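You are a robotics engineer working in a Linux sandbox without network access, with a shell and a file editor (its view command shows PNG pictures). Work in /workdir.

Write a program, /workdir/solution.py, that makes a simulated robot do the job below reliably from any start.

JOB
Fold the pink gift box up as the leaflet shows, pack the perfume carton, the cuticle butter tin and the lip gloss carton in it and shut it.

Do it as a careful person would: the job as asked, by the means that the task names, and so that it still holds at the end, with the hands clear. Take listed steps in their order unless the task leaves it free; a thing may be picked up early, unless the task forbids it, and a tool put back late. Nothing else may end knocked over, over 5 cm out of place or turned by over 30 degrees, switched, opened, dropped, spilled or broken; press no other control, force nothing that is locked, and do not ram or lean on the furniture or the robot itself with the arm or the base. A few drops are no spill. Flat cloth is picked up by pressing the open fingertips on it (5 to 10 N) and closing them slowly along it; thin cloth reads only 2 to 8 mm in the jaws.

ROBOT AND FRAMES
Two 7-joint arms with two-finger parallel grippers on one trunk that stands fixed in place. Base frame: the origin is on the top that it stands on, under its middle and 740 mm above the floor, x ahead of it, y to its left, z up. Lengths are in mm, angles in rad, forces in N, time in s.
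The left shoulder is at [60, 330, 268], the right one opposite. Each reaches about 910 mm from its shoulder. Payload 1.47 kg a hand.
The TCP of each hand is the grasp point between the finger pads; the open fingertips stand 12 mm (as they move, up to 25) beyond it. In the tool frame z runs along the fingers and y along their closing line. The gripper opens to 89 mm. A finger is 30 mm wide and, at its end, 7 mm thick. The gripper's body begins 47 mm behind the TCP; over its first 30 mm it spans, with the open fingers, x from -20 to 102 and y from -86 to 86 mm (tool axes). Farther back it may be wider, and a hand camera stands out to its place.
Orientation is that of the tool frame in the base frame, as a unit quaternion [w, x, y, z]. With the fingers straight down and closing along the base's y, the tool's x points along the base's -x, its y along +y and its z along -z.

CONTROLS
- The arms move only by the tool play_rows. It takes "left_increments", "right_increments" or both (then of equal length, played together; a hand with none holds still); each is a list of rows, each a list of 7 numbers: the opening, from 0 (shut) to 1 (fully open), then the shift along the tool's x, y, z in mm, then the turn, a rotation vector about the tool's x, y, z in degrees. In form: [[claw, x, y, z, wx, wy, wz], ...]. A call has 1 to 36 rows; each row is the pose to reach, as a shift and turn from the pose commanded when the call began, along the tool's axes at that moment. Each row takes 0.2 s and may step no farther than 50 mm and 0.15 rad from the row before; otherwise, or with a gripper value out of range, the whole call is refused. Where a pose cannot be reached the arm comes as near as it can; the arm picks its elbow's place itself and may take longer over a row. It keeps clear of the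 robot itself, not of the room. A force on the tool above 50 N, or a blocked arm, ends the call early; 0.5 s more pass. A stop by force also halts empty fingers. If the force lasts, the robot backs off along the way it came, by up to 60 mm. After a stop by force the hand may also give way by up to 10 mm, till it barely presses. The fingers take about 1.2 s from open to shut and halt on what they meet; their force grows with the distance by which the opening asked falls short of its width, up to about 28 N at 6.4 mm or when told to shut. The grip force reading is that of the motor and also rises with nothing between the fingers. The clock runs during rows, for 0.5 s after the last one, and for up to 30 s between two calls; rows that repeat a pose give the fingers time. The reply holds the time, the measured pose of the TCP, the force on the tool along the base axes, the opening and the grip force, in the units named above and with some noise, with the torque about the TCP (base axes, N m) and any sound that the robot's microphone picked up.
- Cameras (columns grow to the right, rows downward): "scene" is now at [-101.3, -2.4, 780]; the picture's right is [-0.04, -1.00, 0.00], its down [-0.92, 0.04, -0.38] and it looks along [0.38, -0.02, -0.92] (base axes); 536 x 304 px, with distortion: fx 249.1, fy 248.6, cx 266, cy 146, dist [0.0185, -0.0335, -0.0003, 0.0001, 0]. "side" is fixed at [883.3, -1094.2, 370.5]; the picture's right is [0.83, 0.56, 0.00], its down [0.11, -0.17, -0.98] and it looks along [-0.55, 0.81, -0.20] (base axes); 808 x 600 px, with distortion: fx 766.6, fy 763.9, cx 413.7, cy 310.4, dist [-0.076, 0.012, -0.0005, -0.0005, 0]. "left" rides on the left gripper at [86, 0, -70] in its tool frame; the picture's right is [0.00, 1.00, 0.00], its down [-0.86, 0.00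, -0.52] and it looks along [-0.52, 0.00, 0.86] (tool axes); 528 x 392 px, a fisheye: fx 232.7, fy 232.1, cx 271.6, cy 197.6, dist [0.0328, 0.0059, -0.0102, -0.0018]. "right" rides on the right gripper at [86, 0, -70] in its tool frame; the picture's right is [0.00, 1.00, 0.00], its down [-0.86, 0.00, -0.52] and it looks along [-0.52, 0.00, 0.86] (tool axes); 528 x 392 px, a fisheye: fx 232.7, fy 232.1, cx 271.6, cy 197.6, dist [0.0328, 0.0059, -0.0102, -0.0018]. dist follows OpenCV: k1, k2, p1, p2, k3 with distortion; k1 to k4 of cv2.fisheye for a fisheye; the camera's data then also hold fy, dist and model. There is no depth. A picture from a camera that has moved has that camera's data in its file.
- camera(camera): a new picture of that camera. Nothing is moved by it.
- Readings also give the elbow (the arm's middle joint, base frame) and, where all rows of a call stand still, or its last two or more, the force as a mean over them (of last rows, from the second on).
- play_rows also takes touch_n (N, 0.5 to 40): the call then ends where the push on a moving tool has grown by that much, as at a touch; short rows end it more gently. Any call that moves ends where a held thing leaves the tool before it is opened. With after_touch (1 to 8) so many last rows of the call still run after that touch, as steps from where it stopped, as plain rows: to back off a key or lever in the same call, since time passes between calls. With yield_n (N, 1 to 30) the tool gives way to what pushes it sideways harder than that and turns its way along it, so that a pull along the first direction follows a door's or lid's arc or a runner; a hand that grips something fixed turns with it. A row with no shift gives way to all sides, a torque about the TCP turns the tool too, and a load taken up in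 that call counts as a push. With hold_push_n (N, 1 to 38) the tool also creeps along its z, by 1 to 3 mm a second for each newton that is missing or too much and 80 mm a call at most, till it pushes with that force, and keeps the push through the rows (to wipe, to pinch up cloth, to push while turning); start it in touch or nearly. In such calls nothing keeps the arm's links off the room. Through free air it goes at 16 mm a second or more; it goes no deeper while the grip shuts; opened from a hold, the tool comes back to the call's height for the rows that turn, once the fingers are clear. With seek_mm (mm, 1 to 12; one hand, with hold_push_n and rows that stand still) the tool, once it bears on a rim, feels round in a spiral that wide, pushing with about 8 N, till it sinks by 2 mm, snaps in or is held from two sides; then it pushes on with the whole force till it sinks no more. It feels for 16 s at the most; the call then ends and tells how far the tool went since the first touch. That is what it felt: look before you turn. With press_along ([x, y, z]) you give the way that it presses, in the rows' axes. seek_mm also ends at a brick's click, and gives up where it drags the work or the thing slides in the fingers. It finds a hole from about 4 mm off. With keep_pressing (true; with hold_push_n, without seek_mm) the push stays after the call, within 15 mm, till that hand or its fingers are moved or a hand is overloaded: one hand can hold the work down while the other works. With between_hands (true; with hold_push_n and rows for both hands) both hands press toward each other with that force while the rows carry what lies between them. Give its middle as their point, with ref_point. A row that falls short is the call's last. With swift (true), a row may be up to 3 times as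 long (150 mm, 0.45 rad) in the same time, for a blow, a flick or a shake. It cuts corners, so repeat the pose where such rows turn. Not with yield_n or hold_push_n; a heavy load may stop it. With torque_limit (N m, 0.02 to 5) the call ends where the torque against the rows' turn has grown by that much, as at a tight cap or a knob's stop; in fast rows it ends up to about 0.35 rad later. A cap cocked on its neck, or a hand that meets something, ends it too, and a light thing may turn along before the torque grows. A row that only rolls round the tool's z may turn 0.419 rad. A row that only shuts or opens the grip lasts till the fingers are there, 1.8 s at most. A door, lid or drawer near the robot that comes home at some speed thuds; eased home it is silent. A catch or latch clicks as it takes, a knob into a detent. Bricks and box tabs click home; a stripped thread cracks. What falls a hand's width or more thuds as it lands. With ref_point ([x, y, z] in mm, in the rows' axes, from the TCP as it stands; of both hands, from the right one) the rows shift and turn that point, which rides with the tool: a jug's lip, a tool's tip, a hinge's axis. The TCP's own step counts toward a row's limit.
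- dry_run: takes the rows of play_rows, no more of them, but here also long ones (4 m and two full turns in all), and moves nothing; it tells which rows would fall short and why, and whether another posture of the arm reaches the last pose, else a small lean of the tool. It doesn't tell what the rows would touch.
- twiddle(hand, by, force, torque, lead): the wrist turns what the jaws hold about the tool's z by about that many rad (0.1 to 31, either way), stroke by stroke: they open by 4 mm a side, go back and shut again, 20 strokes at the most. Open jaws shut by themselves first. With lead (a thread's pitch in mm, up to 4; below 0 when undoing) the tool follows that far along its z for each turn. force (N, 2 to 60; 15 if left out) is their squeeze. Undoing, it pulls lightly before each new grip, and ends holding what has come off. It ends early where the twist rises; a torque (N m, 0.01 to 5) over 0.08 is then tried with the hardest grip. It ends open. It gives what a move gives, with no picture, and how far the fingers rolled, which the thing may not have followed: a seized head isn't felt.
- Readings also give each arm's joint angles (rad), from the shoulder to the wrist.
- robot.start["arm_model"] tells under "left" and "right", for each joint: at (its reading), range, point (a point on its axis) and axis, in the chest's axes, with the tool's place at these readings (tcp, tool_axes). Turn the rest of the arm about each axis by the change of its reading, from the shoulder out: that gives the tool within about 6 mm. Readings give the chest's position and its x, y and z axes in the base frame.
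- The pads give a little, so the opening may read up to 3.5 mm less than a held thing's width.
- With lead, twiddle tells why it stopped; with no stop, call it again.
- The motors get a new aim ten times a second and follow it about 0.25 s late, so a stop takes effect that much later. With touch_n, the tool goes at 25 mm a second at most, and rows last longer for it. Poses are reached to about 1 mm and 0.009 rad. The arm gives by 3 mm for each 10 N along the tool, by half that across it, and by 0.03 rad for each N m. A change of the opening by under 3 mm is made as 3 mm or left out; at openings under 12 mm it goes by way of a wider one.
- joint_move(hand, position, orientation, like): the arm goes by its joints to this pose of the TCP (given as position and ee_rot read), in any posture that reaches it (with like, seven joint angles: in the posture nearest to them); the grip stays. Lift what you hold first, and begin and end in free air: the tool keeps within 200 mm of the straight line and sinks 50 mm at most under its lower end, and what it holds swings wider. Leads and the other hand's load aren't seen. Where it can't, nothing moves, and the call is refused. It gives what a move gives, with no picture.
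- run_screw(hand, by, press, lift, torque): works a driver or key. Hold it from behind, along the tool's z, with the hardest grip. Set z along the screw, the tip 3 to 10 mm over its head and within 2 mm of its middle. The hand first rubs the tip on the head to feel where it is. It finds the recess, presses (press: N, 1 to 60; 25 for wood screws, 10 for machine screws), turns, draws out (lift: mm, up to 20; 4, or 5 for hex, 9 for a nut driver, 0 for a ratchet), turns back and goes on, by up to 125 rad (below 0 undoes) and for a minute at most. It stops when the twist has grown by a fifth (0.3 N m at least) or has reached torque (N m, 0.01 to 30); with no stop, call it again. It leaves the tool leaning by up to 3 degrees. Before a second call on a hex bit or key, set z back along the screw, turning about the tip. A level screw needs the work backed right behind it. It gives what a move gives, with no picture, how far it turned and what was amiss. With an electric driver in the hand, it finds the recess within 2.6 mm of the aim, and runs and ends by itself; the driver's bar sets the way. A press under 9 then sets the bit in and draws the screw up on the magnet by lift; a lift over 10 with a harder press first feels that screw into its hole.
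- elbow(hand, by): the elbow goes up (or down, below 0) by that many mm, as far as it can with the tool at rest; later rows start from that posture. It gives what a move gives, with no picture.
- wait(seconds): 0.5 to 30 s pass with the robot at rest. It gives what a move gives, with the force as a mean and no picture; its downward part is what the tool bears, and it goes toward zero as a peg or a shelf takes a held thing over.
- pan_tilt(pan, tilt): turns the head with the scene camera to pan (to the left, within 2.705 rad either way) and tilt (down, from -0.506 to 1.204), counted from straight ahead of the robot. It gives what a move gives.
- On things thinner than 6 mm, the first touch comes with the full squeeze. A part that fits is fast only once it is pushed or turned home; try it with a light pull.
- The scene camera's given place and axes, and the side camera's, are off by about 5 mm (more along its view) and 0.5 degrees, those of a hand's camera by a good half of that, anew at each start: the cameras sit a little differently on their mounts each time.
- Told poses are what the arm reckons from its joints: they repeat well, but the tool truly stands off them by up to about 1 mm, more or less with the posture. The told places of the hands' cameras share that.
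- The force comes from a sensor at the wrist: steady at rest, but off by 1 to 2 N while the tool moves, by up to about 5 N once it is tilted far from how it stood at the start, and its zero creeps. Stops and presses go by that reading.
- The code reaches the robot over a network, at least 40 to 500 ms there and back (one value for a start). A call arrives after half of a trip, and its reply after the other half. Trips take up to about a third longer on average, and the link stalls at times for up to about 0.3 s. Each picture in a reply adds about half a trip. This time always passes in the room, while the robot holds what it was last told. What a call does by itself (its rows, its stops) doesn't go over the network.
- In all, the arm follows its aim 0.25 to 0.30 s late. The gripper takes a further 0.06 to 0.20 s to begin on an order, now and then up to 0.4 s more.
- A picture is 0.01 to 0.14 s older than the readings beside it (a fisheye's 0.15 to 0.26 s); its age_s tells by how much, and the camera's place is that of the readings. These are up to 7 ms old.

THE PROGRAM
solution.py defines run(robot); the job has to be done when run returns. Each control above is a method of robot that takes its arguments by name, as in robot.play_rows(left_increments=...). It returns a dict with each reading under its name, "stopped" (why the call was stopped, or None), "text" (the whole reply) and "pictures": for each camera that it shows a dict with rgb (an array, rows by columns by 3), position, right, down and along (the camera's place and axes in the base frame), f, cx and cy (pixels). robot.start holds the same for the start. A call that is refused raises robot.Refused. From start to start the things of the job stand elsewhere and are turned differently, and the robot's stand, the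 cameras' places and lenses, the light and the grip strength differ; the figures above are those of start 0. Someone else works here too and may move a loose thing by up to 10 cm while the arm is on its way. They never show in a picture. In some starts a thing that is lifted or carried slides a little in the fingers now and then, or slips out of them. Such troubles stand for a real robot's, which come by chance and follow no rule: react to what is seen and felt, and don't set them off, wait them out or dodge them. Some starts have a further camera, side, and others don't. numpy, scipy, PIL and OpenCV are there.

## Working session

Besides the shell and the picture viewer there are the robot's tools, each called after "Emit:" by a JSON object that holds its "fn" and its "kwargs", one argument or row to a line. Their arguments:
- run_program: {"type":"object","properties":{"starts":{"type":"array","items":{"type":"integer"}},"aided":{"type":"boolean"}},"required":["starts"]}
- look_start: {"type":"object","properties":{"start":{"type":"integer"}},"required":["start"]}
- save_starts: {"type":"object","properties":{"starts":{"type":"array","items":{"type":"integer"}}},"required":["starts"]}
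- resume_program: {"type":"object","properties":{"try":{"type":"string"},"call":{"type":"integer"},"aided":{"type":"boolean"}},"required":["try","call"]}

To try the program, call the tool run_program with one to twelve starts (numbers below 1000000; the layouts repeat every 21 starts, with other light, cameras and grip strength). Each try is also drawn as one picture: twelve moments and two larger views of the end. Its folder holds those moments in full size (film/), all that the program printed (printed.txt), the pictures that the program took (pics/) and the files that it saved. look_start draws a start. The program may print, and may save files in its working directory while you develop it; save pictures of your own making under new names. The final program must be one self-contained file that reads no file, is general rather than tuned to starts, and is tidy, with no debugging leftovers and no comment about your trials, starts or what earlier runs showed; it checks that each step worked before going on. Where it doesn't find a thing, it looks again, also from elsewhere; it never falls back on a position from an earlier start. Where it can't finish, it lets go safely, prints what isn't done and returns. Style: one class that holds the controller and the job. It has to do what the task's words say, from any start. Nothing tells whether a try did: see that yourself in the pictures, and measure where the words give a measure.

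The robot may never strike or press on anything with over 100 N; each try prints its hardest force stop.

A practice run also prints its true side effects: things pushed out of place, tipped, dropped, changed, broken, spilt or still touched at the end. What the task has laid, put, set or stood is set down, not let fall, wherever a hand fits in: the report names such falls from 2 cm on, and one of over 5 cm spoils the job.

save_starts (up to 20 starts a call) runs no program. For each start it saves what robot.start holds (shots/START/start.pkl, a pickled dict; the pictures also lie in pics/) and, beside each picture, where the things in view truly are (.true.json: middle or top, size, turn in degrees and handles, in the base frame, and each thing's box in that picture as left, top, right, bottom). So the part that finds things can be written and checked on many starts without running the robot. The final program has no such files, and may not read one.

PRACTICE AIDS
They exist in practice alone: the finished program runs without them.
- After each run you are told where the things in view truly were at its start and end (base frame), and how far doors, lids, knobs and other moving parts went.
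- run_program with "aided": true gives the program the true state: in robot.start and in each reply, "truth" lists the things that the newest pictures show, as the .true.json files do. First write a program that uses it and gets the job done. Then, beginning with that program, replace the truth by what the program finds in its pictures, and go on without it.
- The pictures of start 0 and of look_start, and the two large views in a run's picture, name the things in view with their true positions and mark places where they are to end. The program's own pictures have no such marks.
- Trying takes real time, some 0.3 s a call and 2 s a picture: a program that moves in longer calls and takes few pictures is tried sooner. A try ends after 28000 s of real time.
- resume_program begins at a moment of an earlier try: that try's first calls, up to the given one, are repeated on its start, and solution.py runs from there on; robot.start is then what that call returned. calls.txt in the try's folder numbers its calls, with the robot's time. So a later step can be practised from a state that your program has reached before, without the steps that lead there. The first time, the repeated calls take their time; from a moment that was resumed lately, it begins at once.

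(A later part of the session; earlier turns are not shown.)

Emit:
{"fn": "resume_program", "kwargs": {
  "try": "041_start9",
  "call": 175,
  "aided": true
}}

```text
start 9: the program ran to its end; ended at 504 s after 42 calls; force stops 0; side effects: gift right inner is still touched; picture: runs/042_start9/film.png
truly, at the start (base frame, mm): pink gift box middle [184.0, -114.0, 2.0], turned 56.0 degrees; perfume carton middle [505.0, 158.0, 13.0], turned -65.0 degrees; pink gift box inside top [181.0, -111.0, 3.0], turned 56.0 degrees; cuticle butter tin middle [432.0, 125.0, 13.0], turned -65.0 degrees; lip gloss carton middle [569.0, 187.0, 13.0], turned -65.0 degrees; pink gift box right front ear middle [318.0, -66.0, 2.0], turned to -0.0 degrees (shut 90.0, open 0.0); present tray middle [496.0, 154.0, 5.0], turned -65.0 degrees; pink gift box front wall middle [255.0, -161.0, 2.0], turned to 0.0 degrees (shut 90.0, open 0.0); pink gift box right outer wall middle [254.0, -10.0, 2.0], turned to -0.0 degrees (shut 90.0, open 0.0); pink gift box right wall top middle [273.0, 19.0, 2.0], turned to 0.0 degrees (shut 90.0, open 0.0); pink gift box right inner wall middle [292.0, 48.0, 2.0], turned to 0.0 degrees (shut 90.0, open 0.0); pink gift box left front ear middle [191.0, -255.0, 2.0], turned to -0.0 degrees (shut 90.0, open 0.0); pink gift box right back ear middle [178.0, 28.0, 2.0], turned to 0.0 degrees (shut 90.0, open 0.0); pink gift box back wall middle [113.0, -66.0, 2.0], turned to -0.0 degrees (shut 90.0, open 0.0); pink gift box left outer wall middle [115.0, -218.0, 2.0], turned to -0.0 degrees (shut 90.0, open 0.0)
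truly, at the end (base frame, mm): pink gift box middle [284.0, -52.0, 2.0], turned 75.0 degrees; perfume carton middle [505.0, 158.0, 13.0], turned -65.0 degrees; pink gift box inside top [280.0, -51.0, 3.0], turned 75.0 degrees; cuticle butter tin middle [432.0, 125.0, 13.0], turned -65.0 degrees; lip gloss carton middle [569.0, 187.0, 13.0], turned -65.0 degrees; pink gift box right inner wall middle [311.0, 49.0, 91.0], turned to 38.3 degrees (shut 90.0, open 0.0); pink gift box right wall top middle [315.0, 65.0, 62.0], turned to 21.5 degrees (shut 90.0, open 0.0); pink gift box right lid wing middle [235.0, 70.0, 115.0], turned to 0.1 degrees (shut 90.0, open 0.0); pink gift box right outer wall middle [311.0, 51.0, 30.0], turned to 63.9 degrees (shut 90.0, open 0.0); pink gift box right front ear middle [339.0, 28.0, 34.0], turned to 85.0 degrees (shut 90.0, open 0.0); pink gift box right back ear middle [270.0, 48.0, 37.0], turned to 80.7 degrees (shut 90.0, open 0.0); pink gift box front wall middle [339.0, -67.0, 33.0], turned to 84.8 degrees (shut 90.0, open 0.0); pink gift box left front ear middle [312.0, -177.0, 31.0], turned to -6.6 degrees (shut 90.0, open 0.0); pink gift box lid middle [208.0, -32.0, 114.0], turned to 5.5 degrees (shut 90.0, open 0.0); pink gift box back wall middle [224.0, -36.0, 32.0], turned to 75.5 degrees (shut 90.0, open 0.0); pink gift box left lid wing middle [181.0, -134.0, 115.0], turned to 0.1 degrees (shut 90.0, open 0.0)
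truly, parts that move: pink gift box right front ear turns from 90 (shut) to 0 (open) degrees: -0 at the start, -6.7 to 137.4 on the way, 85 at the end; pink gift box front wall turns from 90 (shut) to 0 (open) degrees: 0 at the start, 0 to 90.3 on the way, 84.8 at the end; pink gift box right outer wall turns from 90 (shut) to 0 (open) degrees: -0 at the start, -0 to 90.4 on the way, 63.9 at the end; pink gift box right wall top turns from 90 (shut) to 0 (open) degrees: 0 at the start, -0.9 to 41.8 on the way, 21.5 at the end; pink gift box right inner wall turns from 90 (shut) to 0 (open) degrees: 0 at the start, 0 to 70 on the way, 38.3 at the end; pink gift box left front ear turns from 90 (shut) to 0 (open) degrees: -0 at the start, -6.7 to -0 on the way, -6.6 at the end; pink gift box right back ear turns from 90 (shut) to 0 (open) degrees: 0 at the start, -20.6 to 136.8 on the way, 80.7 at the end; pink gift box back wall turns from 90 (shut) to 0 (open) degrees: -0 at the start, -0 to 145.2 on the way, 75.5 at the end
#175 plan 0.7 left [285. -50.  75.] None
#188 look [285. -51.  75.] front=85 back=76 lid=6 tuck=24 fe+=81 be+=79 o+=44 t+=20 i+=9 fe-=-7 be-=-8
#188 plan 0.03 left [285. -51.  75.] None
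#195 roll 0 | front=89 fe-=-7 i+=9 t+=20 back=76 be-=-8 o+=42 | l[-0.  0. -0.] r[0. 0. 1.] [284. -52.  75.] 0
#196 roll 1 | i+=9 front=89 fe-=-7 t+=20 o+=42 be+=79 fe+=85 back=76 | l[-0.  0. -0.] r[0. 0. 1.] [284. -52.  75.] 0
#198 roll 2 | i+=10 front=89 fe-=-7 t+=22 o+=51 be+=79 fe+=86 back=76 | l[ 0.  0. -0.] r[0. 1. 0.] [284. -52.  75.] 0
#199 roll 3 | i+=11 t+=27 front=90 fe-=-7 o+=69 fe+=88 be+=82 lid=6 | l[ 1. -0.  1.] r[-1. -0.  0.] [284. -52.  75.] 0
#201 roll 4 | t+=20 i+=11 o+=90 fe+=90 be+=90 front=90 fe-=-7 back=76 lid=6 | l[ 7.  7. 18.] r[-3. -2.  0.] [284. -53.  75.] 0
#202 roll 5 | t+=26 i+=16 o+=90 fe+=91 be+=91 front=90 fe-=-7 back=76 lid=6 | l[ 8.  6. 18.] r[-5. -2.  0.] [285. -54.  75.] 0
#204 roll 6 | t+=31 i+=21 o+=90 be+=91 front=90 fe-=-7 back=76 lid=6 | l[ 3.  6. 18.] r[-5. -2.  0.] [285. -54.  75.] 0
#205 roll 7 | t+=35 o+=88 i+=25 be+=89 front=90 fe-=-7 back=76 lid=6 | l[ 1.  3. 16.] r[-5. -2.  1.] [285. -54.  75.] 0
#207 roll 8 | t+=34 o+=84 i+=38 be+=88 front=90 fe-=-7 back=76 lid=6 | l[ 2.  2. 15.] r[-5. -2.  1.] [285. -54.  75.] 0
#208 roll 9 | o+=81 t+=29 i+=49 be+=87 front=90 fe-=-7 back=76 lid=6 | l[ 3.  1. 14.] r[-5. -2.  1.] [285. -54.  75.] 0
   ! 209 stopped in row 2 (left hand): the held thing left the tool; the commanded pose is now the measured one
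#210 roll 10 | o+=67 t+=18 i+=68 fe+=88 be+=82 front=90 fe-=-7 back=76 | l[ 8.  7. 18.] r[-2. -2.  1.] [285. -53.  75.] 0
#211 shut | o+=67 t+=16 i+=70 fe+=88 be+=82 front=90 fe-=-7 back=76 | l[ 8.  6. 17.] r[-3. -2.  1.] [285. -53.  75.] 0
   ! 213 stopped in row 3 (left hand): the held thing left the tool; the commanded pose is now the measured one
#217 look [284. -52.  75.] front=85 back=76 lid=6 tuck=24 fe+=85 be+=81 o+=64 t+=22 i+=38 fe-=-7 be-=-8
SAVED s9g at call 217
```

```bash
cd /workdir; ls; ls src; wc -l src/*
```

```text
__pycache__
aid.py
build.py
cam.py
clash.py
dev.py
fitk.py
job.py
kin.py
lay.py
mont.py
offline.py
ops.py
pics
runs
shots
solution.py
src
start0
topv.py
v
why.py
a_base.py
b_move.py
c_plan.py
e_job.py
  179 src/a_base.py
  129 src/b_move.py
  243 src/c_plan.py
  237 src/e_job.py
  788 total
```

```bash
cd /workdir; cat src/a_base.py src/b_move.py
```

```text
"""Folds the pink gift box, packs the three presents and shuts the lid.

Box frame: u runs along the floor's long side, v from the front wall to the lid, z up. Lengths are in mm and
angles in degrees. Every step is a set of hand poses in that frame; a planner picks the hands and the place on
the table where the step can be done, and the box is looked at before and after it.
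"""
import itertools
import re
from collections import namedtuple

import cv2
import numpy as np
from scipy.spatial.transform import Rotation

Pose = namedtuple('Pose', 'p R o')  # TCP position, tool axes, opening

X, Y, Z = np.eye(3)
HANDS = ('left', 'right')
OTHER = {'left': 'right', 'right': 'left'}
SHOULDER = {'left': np.array([60., 330, 268]), 'right': np.array([60., -330, 268])}
UPPER_ARM, FOREARM, WRIST_BACK, WRIST_ASIDE = 297.7, 351.2, 247., 76.
OPEN = 88.7
CARD = 3.
LEAFLET = (420., 152., 265.)  # width, depth and height of the leaning board
TRAY = (240., 130.)

# Balls (x, y, z, radius) round the camera post, and round the room that an arm takes up over its own foot.
POST = np.array([(0, 0, 25, 52), (60, 0, 100, 32), (0, 0, 100, 40), (-85, 0, 100, 40)]
                + [(15 - .23 * z, 0, z, 30) for z in range(160, 800, 55)], float)
COLUMN = {hand: np.array([(*SHOULDER[hand][:2], z, 62 if z < 200 else 100) for z in range(30, 600, 70)])
          for hand in HANDS}


def _panels():
    """Panels of the blank, parents first: name -> (parent, point on the crease, way out from it, outline)."""
    def span(u, v0, v1):
        return [(-u, v0), (u, v0), (u, v1), (-u, v1)]
    panels = {
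        'floor': (None, (0, 0), (0, 0), span(93.3, -54, 54)),
        'front': ('floor', (0, -54), (0, -1), [(-90, -54), (-90, -117), (-10, -117), (-7, -110), (0, -107),
                                               (7, -110), (10, -117), (90, -117), (90, -54)]),
        'back': ('floor', (0, 54), (0, 1), span(90, 54, 117)),
        'lid': ('back', (0, 117), (0, 1), span(82, 117, 221.4)),
        'tuck': ('lid', (0, 221.4), (0, 1), span(82, 221.4, 278)),
    }
    ear = [(90, 57), (139, 57), (139, 98), (120, 113), (90, 113)]
    sides = {
        'front ear': ('front', 90, [(u, -v) for u, v in ear]),
        'back ear': ('back', 90, ear),
        'outer': ('floor', 93.3, [(93.3, -54), (156.3, -54), (156.3, 54), (93.3, 54)]),
        'top': ('outer', 156.3, [(156.3, -51), (163.3, -51), (163.3, 51), (156.3, 51)]),
        'inner': ('top', 163.3, [(163.3, -51), (225, -48), (225, 48), (163.3, 51)]),
        'wing': ('lid', 82, [(82, 120), (103, 128), (124, 148), (139, 175), (139, 198), (82, 217)]),
    }
    for side in (1, -1):
        for name, (parent, crease, outline) in sides.items():
            parent = (parent, side) if parent in sides else parent
            panels[name, side] = (parent, (side * crease, 0), (side, 0), [(side * u, v) for u, v in outline])
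    return panels


PANELS = _panels()


class Failed(Exception):
    """The job cannot go on."""


class Blocked(Exception):
    """A move did not get where it was meant to."""


def unit(v):
    v = np.asarray(v, float)
    return v / np.maximum(np.linalg.norm(v, axis=-1, keepdims=True), 1e-9)


def dot(a, b):
    return np.sum(a * b, axis=-1)


def wrap(angle):
    return (angle + 180) % 360 - 180


def heading(v):
    return np.degrees(np.arctan2(v[..., 1], v[..., 0]))


def cos(angle):
    return np.cos(np.radians(angle))


def sin(angle):
    return np.sin(np.radians(angle))


def turn(axis, angle):
    return Rotation.from_rotvec(np.multiply.outer(np.radians(angle), unit(axis))).as_matrix()


def shortfall(value, wanted, scale):
    """Cost that grows as a clearance falls below what is wanted."""
    return (np.maximum(wanted - value, 0) / scale) ** 2


def risk(gap, wanted):
    """Cost of a gap: slight where it is ample, and steep below what is wanted."""
    return shortfall(gap, wanted, wanted / 2) + shortfall(gap, 3 * wanted, 3 * wanted)


def aim(camera, lean=(0, 0)):
    """Axes of a tool that points down with its camera toward `camera`, its rear end leaning toward u and v."""
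    z = -unit([np.tan(np.radians(lean[0])), np.tan(np.radians(lean[1])), 1])
    x = np.array([camera[0], camera[1], 0.])
    x = unit(x - z * (x @ z))
    return np.column_stack([x, np.cross(z, x), z])


def reach(opening):
    """How far the fingertips stand beyond the TCP."""
    return np.sqrt(55 ** 2 - (opening / 2 - 8.9) ** 2) - 29.7


def tip_at(point, R, opening=0., x=0., y=0.):
    """Pose that brings the spot (x, y) of the fingertips' plane to `point`."""
    return Pose(np.asarray(point, float) - R @ [x, y, reach(opening)], R, opening)


def shifted(pose, by):
    return pose._replace(p=pose.p + by)


def placed(pose, place):
    """A pose of the box frame in the base frame, for one place (x, y, yaw) of the box or for many."""
    place = np.asarray(place, float)
    B = turn(Z, place[..., 2])
    return Pose(B @ pose.p + place * [1, 1, 0], B @ pose.R, pose.o)


def spread(points, place):
    """Points of the box frame in the base frame, for one place of the box or for many."""
    place = np.asarray(place, float)
    return points @ np.swapaxes(turn(Z, place[..., 2]), -1, -2) + (place * [1, 1, 0])[..., None, :]


def panel_frames(folds):
    """Turn and shift that take each panel from the flat blank to its place at these crease angles."""
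    frames = {None: (np.eye(3), np.zeros(3))}
    for name, (parent, crease, out, _) in PANELS.items():
        R, t = frames[parent]
        angle = folds.get(name, 0)
        if angle:
            hinge, fold = np.array([*crease, CARD / 2]), turn(np.cross([*out, 0], Z), angle)
            R, t = R @ fold, t + R @ (hinge - fold @ hinge)
        frames[name] = (R, t)
    return frames


def box_points(folds):
    """Corners, edge middles and middles of all panels."""
    points = []
    for name, (R, t) in panel_frames(folds).items():
        if name:
            corners = np.array([(u, v, CARD / 2) for u, v in PANELS[name][3]])
            points.append(np.vstack([corners, (corners + np.roll(corners, 1, 0)) / 2, corners.mean(0)]) @ R.T + t)
    points = np.vstack(points)
    return points[np.unique(np.round(points / 18), axis=0, return_index=True)[1]]


class Packer:
    def __init__(self, robot):
        self.robot = robot
        self.reading = robot.start
        self.goal = {hand: self.measured(hand) for hand in HANDS}
        self.busy = set()  # hands that hold something
        self.folds = dict.fromkeys(PANELS, 0.)
        self.place = self.table = self.leaflet = self.tray = None

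    # ---- Moving the hands

    def measured(self, hand):
        w, x, y, z = self.reading[hand + '_ee_rot']
        return Pose(np.array(self.reading[hand + '_position']), Rotation.from_quat([x, y, z, w]).as_matrix(),
                    min(self.reading[hand + '_opening'], OPEN))

    def force(self, hand):
        return np.array(self.reading[hand + '_wrist_force'])

    def call(self, control, **arguments):
        try:
            reply = getattr(self.robot, control)(**arguments)
        except self.robot.Refused as refusal:
            raise Blocked(str(refusal))
        if 'left_position' in reply:
            self.reading = reply
        return reply

    def wait(self, seconds):
        self.call('wait', seconds=seconds)

    def move(self, hand, *poses, step=40., rest=0, carrying=False, **options):
        """Go through poses of the base frame. Returns why the move stopped early, or None."""
        rows, last = [], self.goal[hand]
        for pose in poses:
            swing = Rotation.from_matrix(last.R.T @ pose.R).as_rotvec()
            count = int(np.ceil(max(np.linalg.norm(pose.p - last.p) / step, np.linalg.norm(swing) / .13, 1e-3)))
            rows += [Pose(last.p + (pose.p - last.p) * part, last.R @ Rotation.from_rotvec(swing * part).as_matrix(),
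                          pose.o) for part in np.arange(1, count + 1) / count]
            last = pose
        rows += [last] * rest
        while rows:
            stopped, done = self.play(hand, rows[:36], options)
            if stopped and (carrying or 'held thing' not in stopped):
                return stopped
            rows = rows[done:]
        return None

    def play(self, hand, rows, options):
        """Play one call's rows and keep track of the pose that the arm is then commanded to."""
        start = self.goal[hand]
        increments = [[row.o / OPEN, *start.R.T @ (row.p - start.p),
                       *np.degrees(Rotation.from_matrix(start.R.T @ row.R).as_rotvec())] for row in rows]
        reply = self.call('play_rows', **{hand + '_increments': np.array(increments).tolist()}, **options)
        stopped, now = reply['stopped'], self.measured(hand)
        short = 'out of reach' in reply['text']
        touched = bool(stopped) and 'as much as was asked' in stopped
        row = re.match(r'stopped in row (\d+)', stopped or '')
        if touched and row and 'hold_push_n' not in options:
            before, after = ([start] + rows)[int(row[1]) - 1:int(row[1]) + 1]
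            way = unit(after.p - before.p)
            self.goal[hand] = after._replace(p=before.p + way * ((now.p - before.p) @ way))
        elif stopped or short:
            self.goal[hand] = now._replace(o=rows[int(row[1]) - 1].o if row else rows[-1].o)
        else:
            self.goal[hand] = rows[-1]._replace(p=now.p) if 'hold_push_n' in options else rows[-1]
        if short or stopped and not touched and 'held thing' not in stopped:
            raise Blocked(stopped or f'the {hand} hand fell short')
        return stopped, int(row[1]) if row else len(rows)

    def settle(self, hand):
        """In free air the commanded pose is taken to be the measured one, so that small errors do not add up."""
        self.goal[hand] = self.measured(hand)._replace(o=self.goal[hand].o)

    def grip(self, hand, opening):
        self.move(hand, self.goal[hand]._replace(o=opening), rest=1)

    def follow(self, hand, poses, **options):
        """Go through poses of the box frame."""
        return self.move(hand, *(placed(pose, self.place) for pose in poses), **options)

    def touch(self, hand, way, force=2.5):
        """Move slowly by `way` until the hand touches something."""
        if not self.move(hand, shifted(self.goal[hand], way), step=1.5, touch_n=force):
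            raise Blocked(f'the {hand} hand found nothing to touch')

    def give(self, hand):
        """Matrix that turns a force on the tool into the distance by which the arm gives."""
        out = unit((self.goal[hand].p - SHOULDER[hand]) * [1, 1, 0])
        axes = np.column_stack([out, np.cross(Z, out), Z])
        return axes @ np.linalg.inv([[1.9, 0, -1], [0, 1.9, 0], [-1, 0, 2.8]]) @ axes.T

    def load(self, hand, wanted, zero):
        """Press on what the hand touches until the force on it is `wanted` more than `zero`."""
        for _ in range(3):
            missing = wanted + zero - self.force(hand)
            if np.linalg.norm(missing) < 2:
                break
            self.move(hand, shifted(self.goal[hand], -.85 * self.give(hand) @ missing), step=4, rest=1)

    def press(self, hand, force):
        """Come down on what is under the fingertips and keep pressing on it."""
        self.touch(hand, -Z * 18)
        way = unit(-self.give(hand) @ Z)
        self.busy.add(hand)
        self.move(hand, self.goal[hand], rest=10, hold_push_n=float(force * -way[2]), keep_pressing=True,
                  press_along=(self.goal[hand].R.T @ way).tolist())

    def withdraw(self, hand, distance=75.):
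        """Draw the hand back along its fingers."""
        pose = self.goal[hand]
        self.move(hand, shifted(pose, -pose.R[:, 2] * distance), rest=1)
        self.settle(hand)
        self.busy.discard(hand)

    def travel(self, hand, pose, then=()):
        """Go through free air to a pose of the base frame.

        The other hand, if it is free, first makes room for that way and for the poses that follow.
        """
        other = OTHER[hand]
        if other not in self.busy:
            needed = self.route(hand, pose)[0] + list(then)
            balls = self.posture(hand, self.stack(needed))[0]
            if self.gap(balls, self.posture(other, self.measured(other))[0]).min() < 75:
                self.stand_aside(other, needed)
        self.fly(hand, *self.route(hand, pose, self.measured(other)))

    def fly(self, hand, route, cost):
        self.note('plan', 'route', hand, float(cost))
        if cost > 25:
            raise Blocked(f'there is no free way for the {hand} hand')
        self.move(hand, *route, step=45, rest=1)
        self.settle(hand)
        if np.linalg.norm(self.goal[hand].p - route[-1].p) > .7:
            self.move(hand, route[-1], rest=1)
            self.settle(hand)
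```

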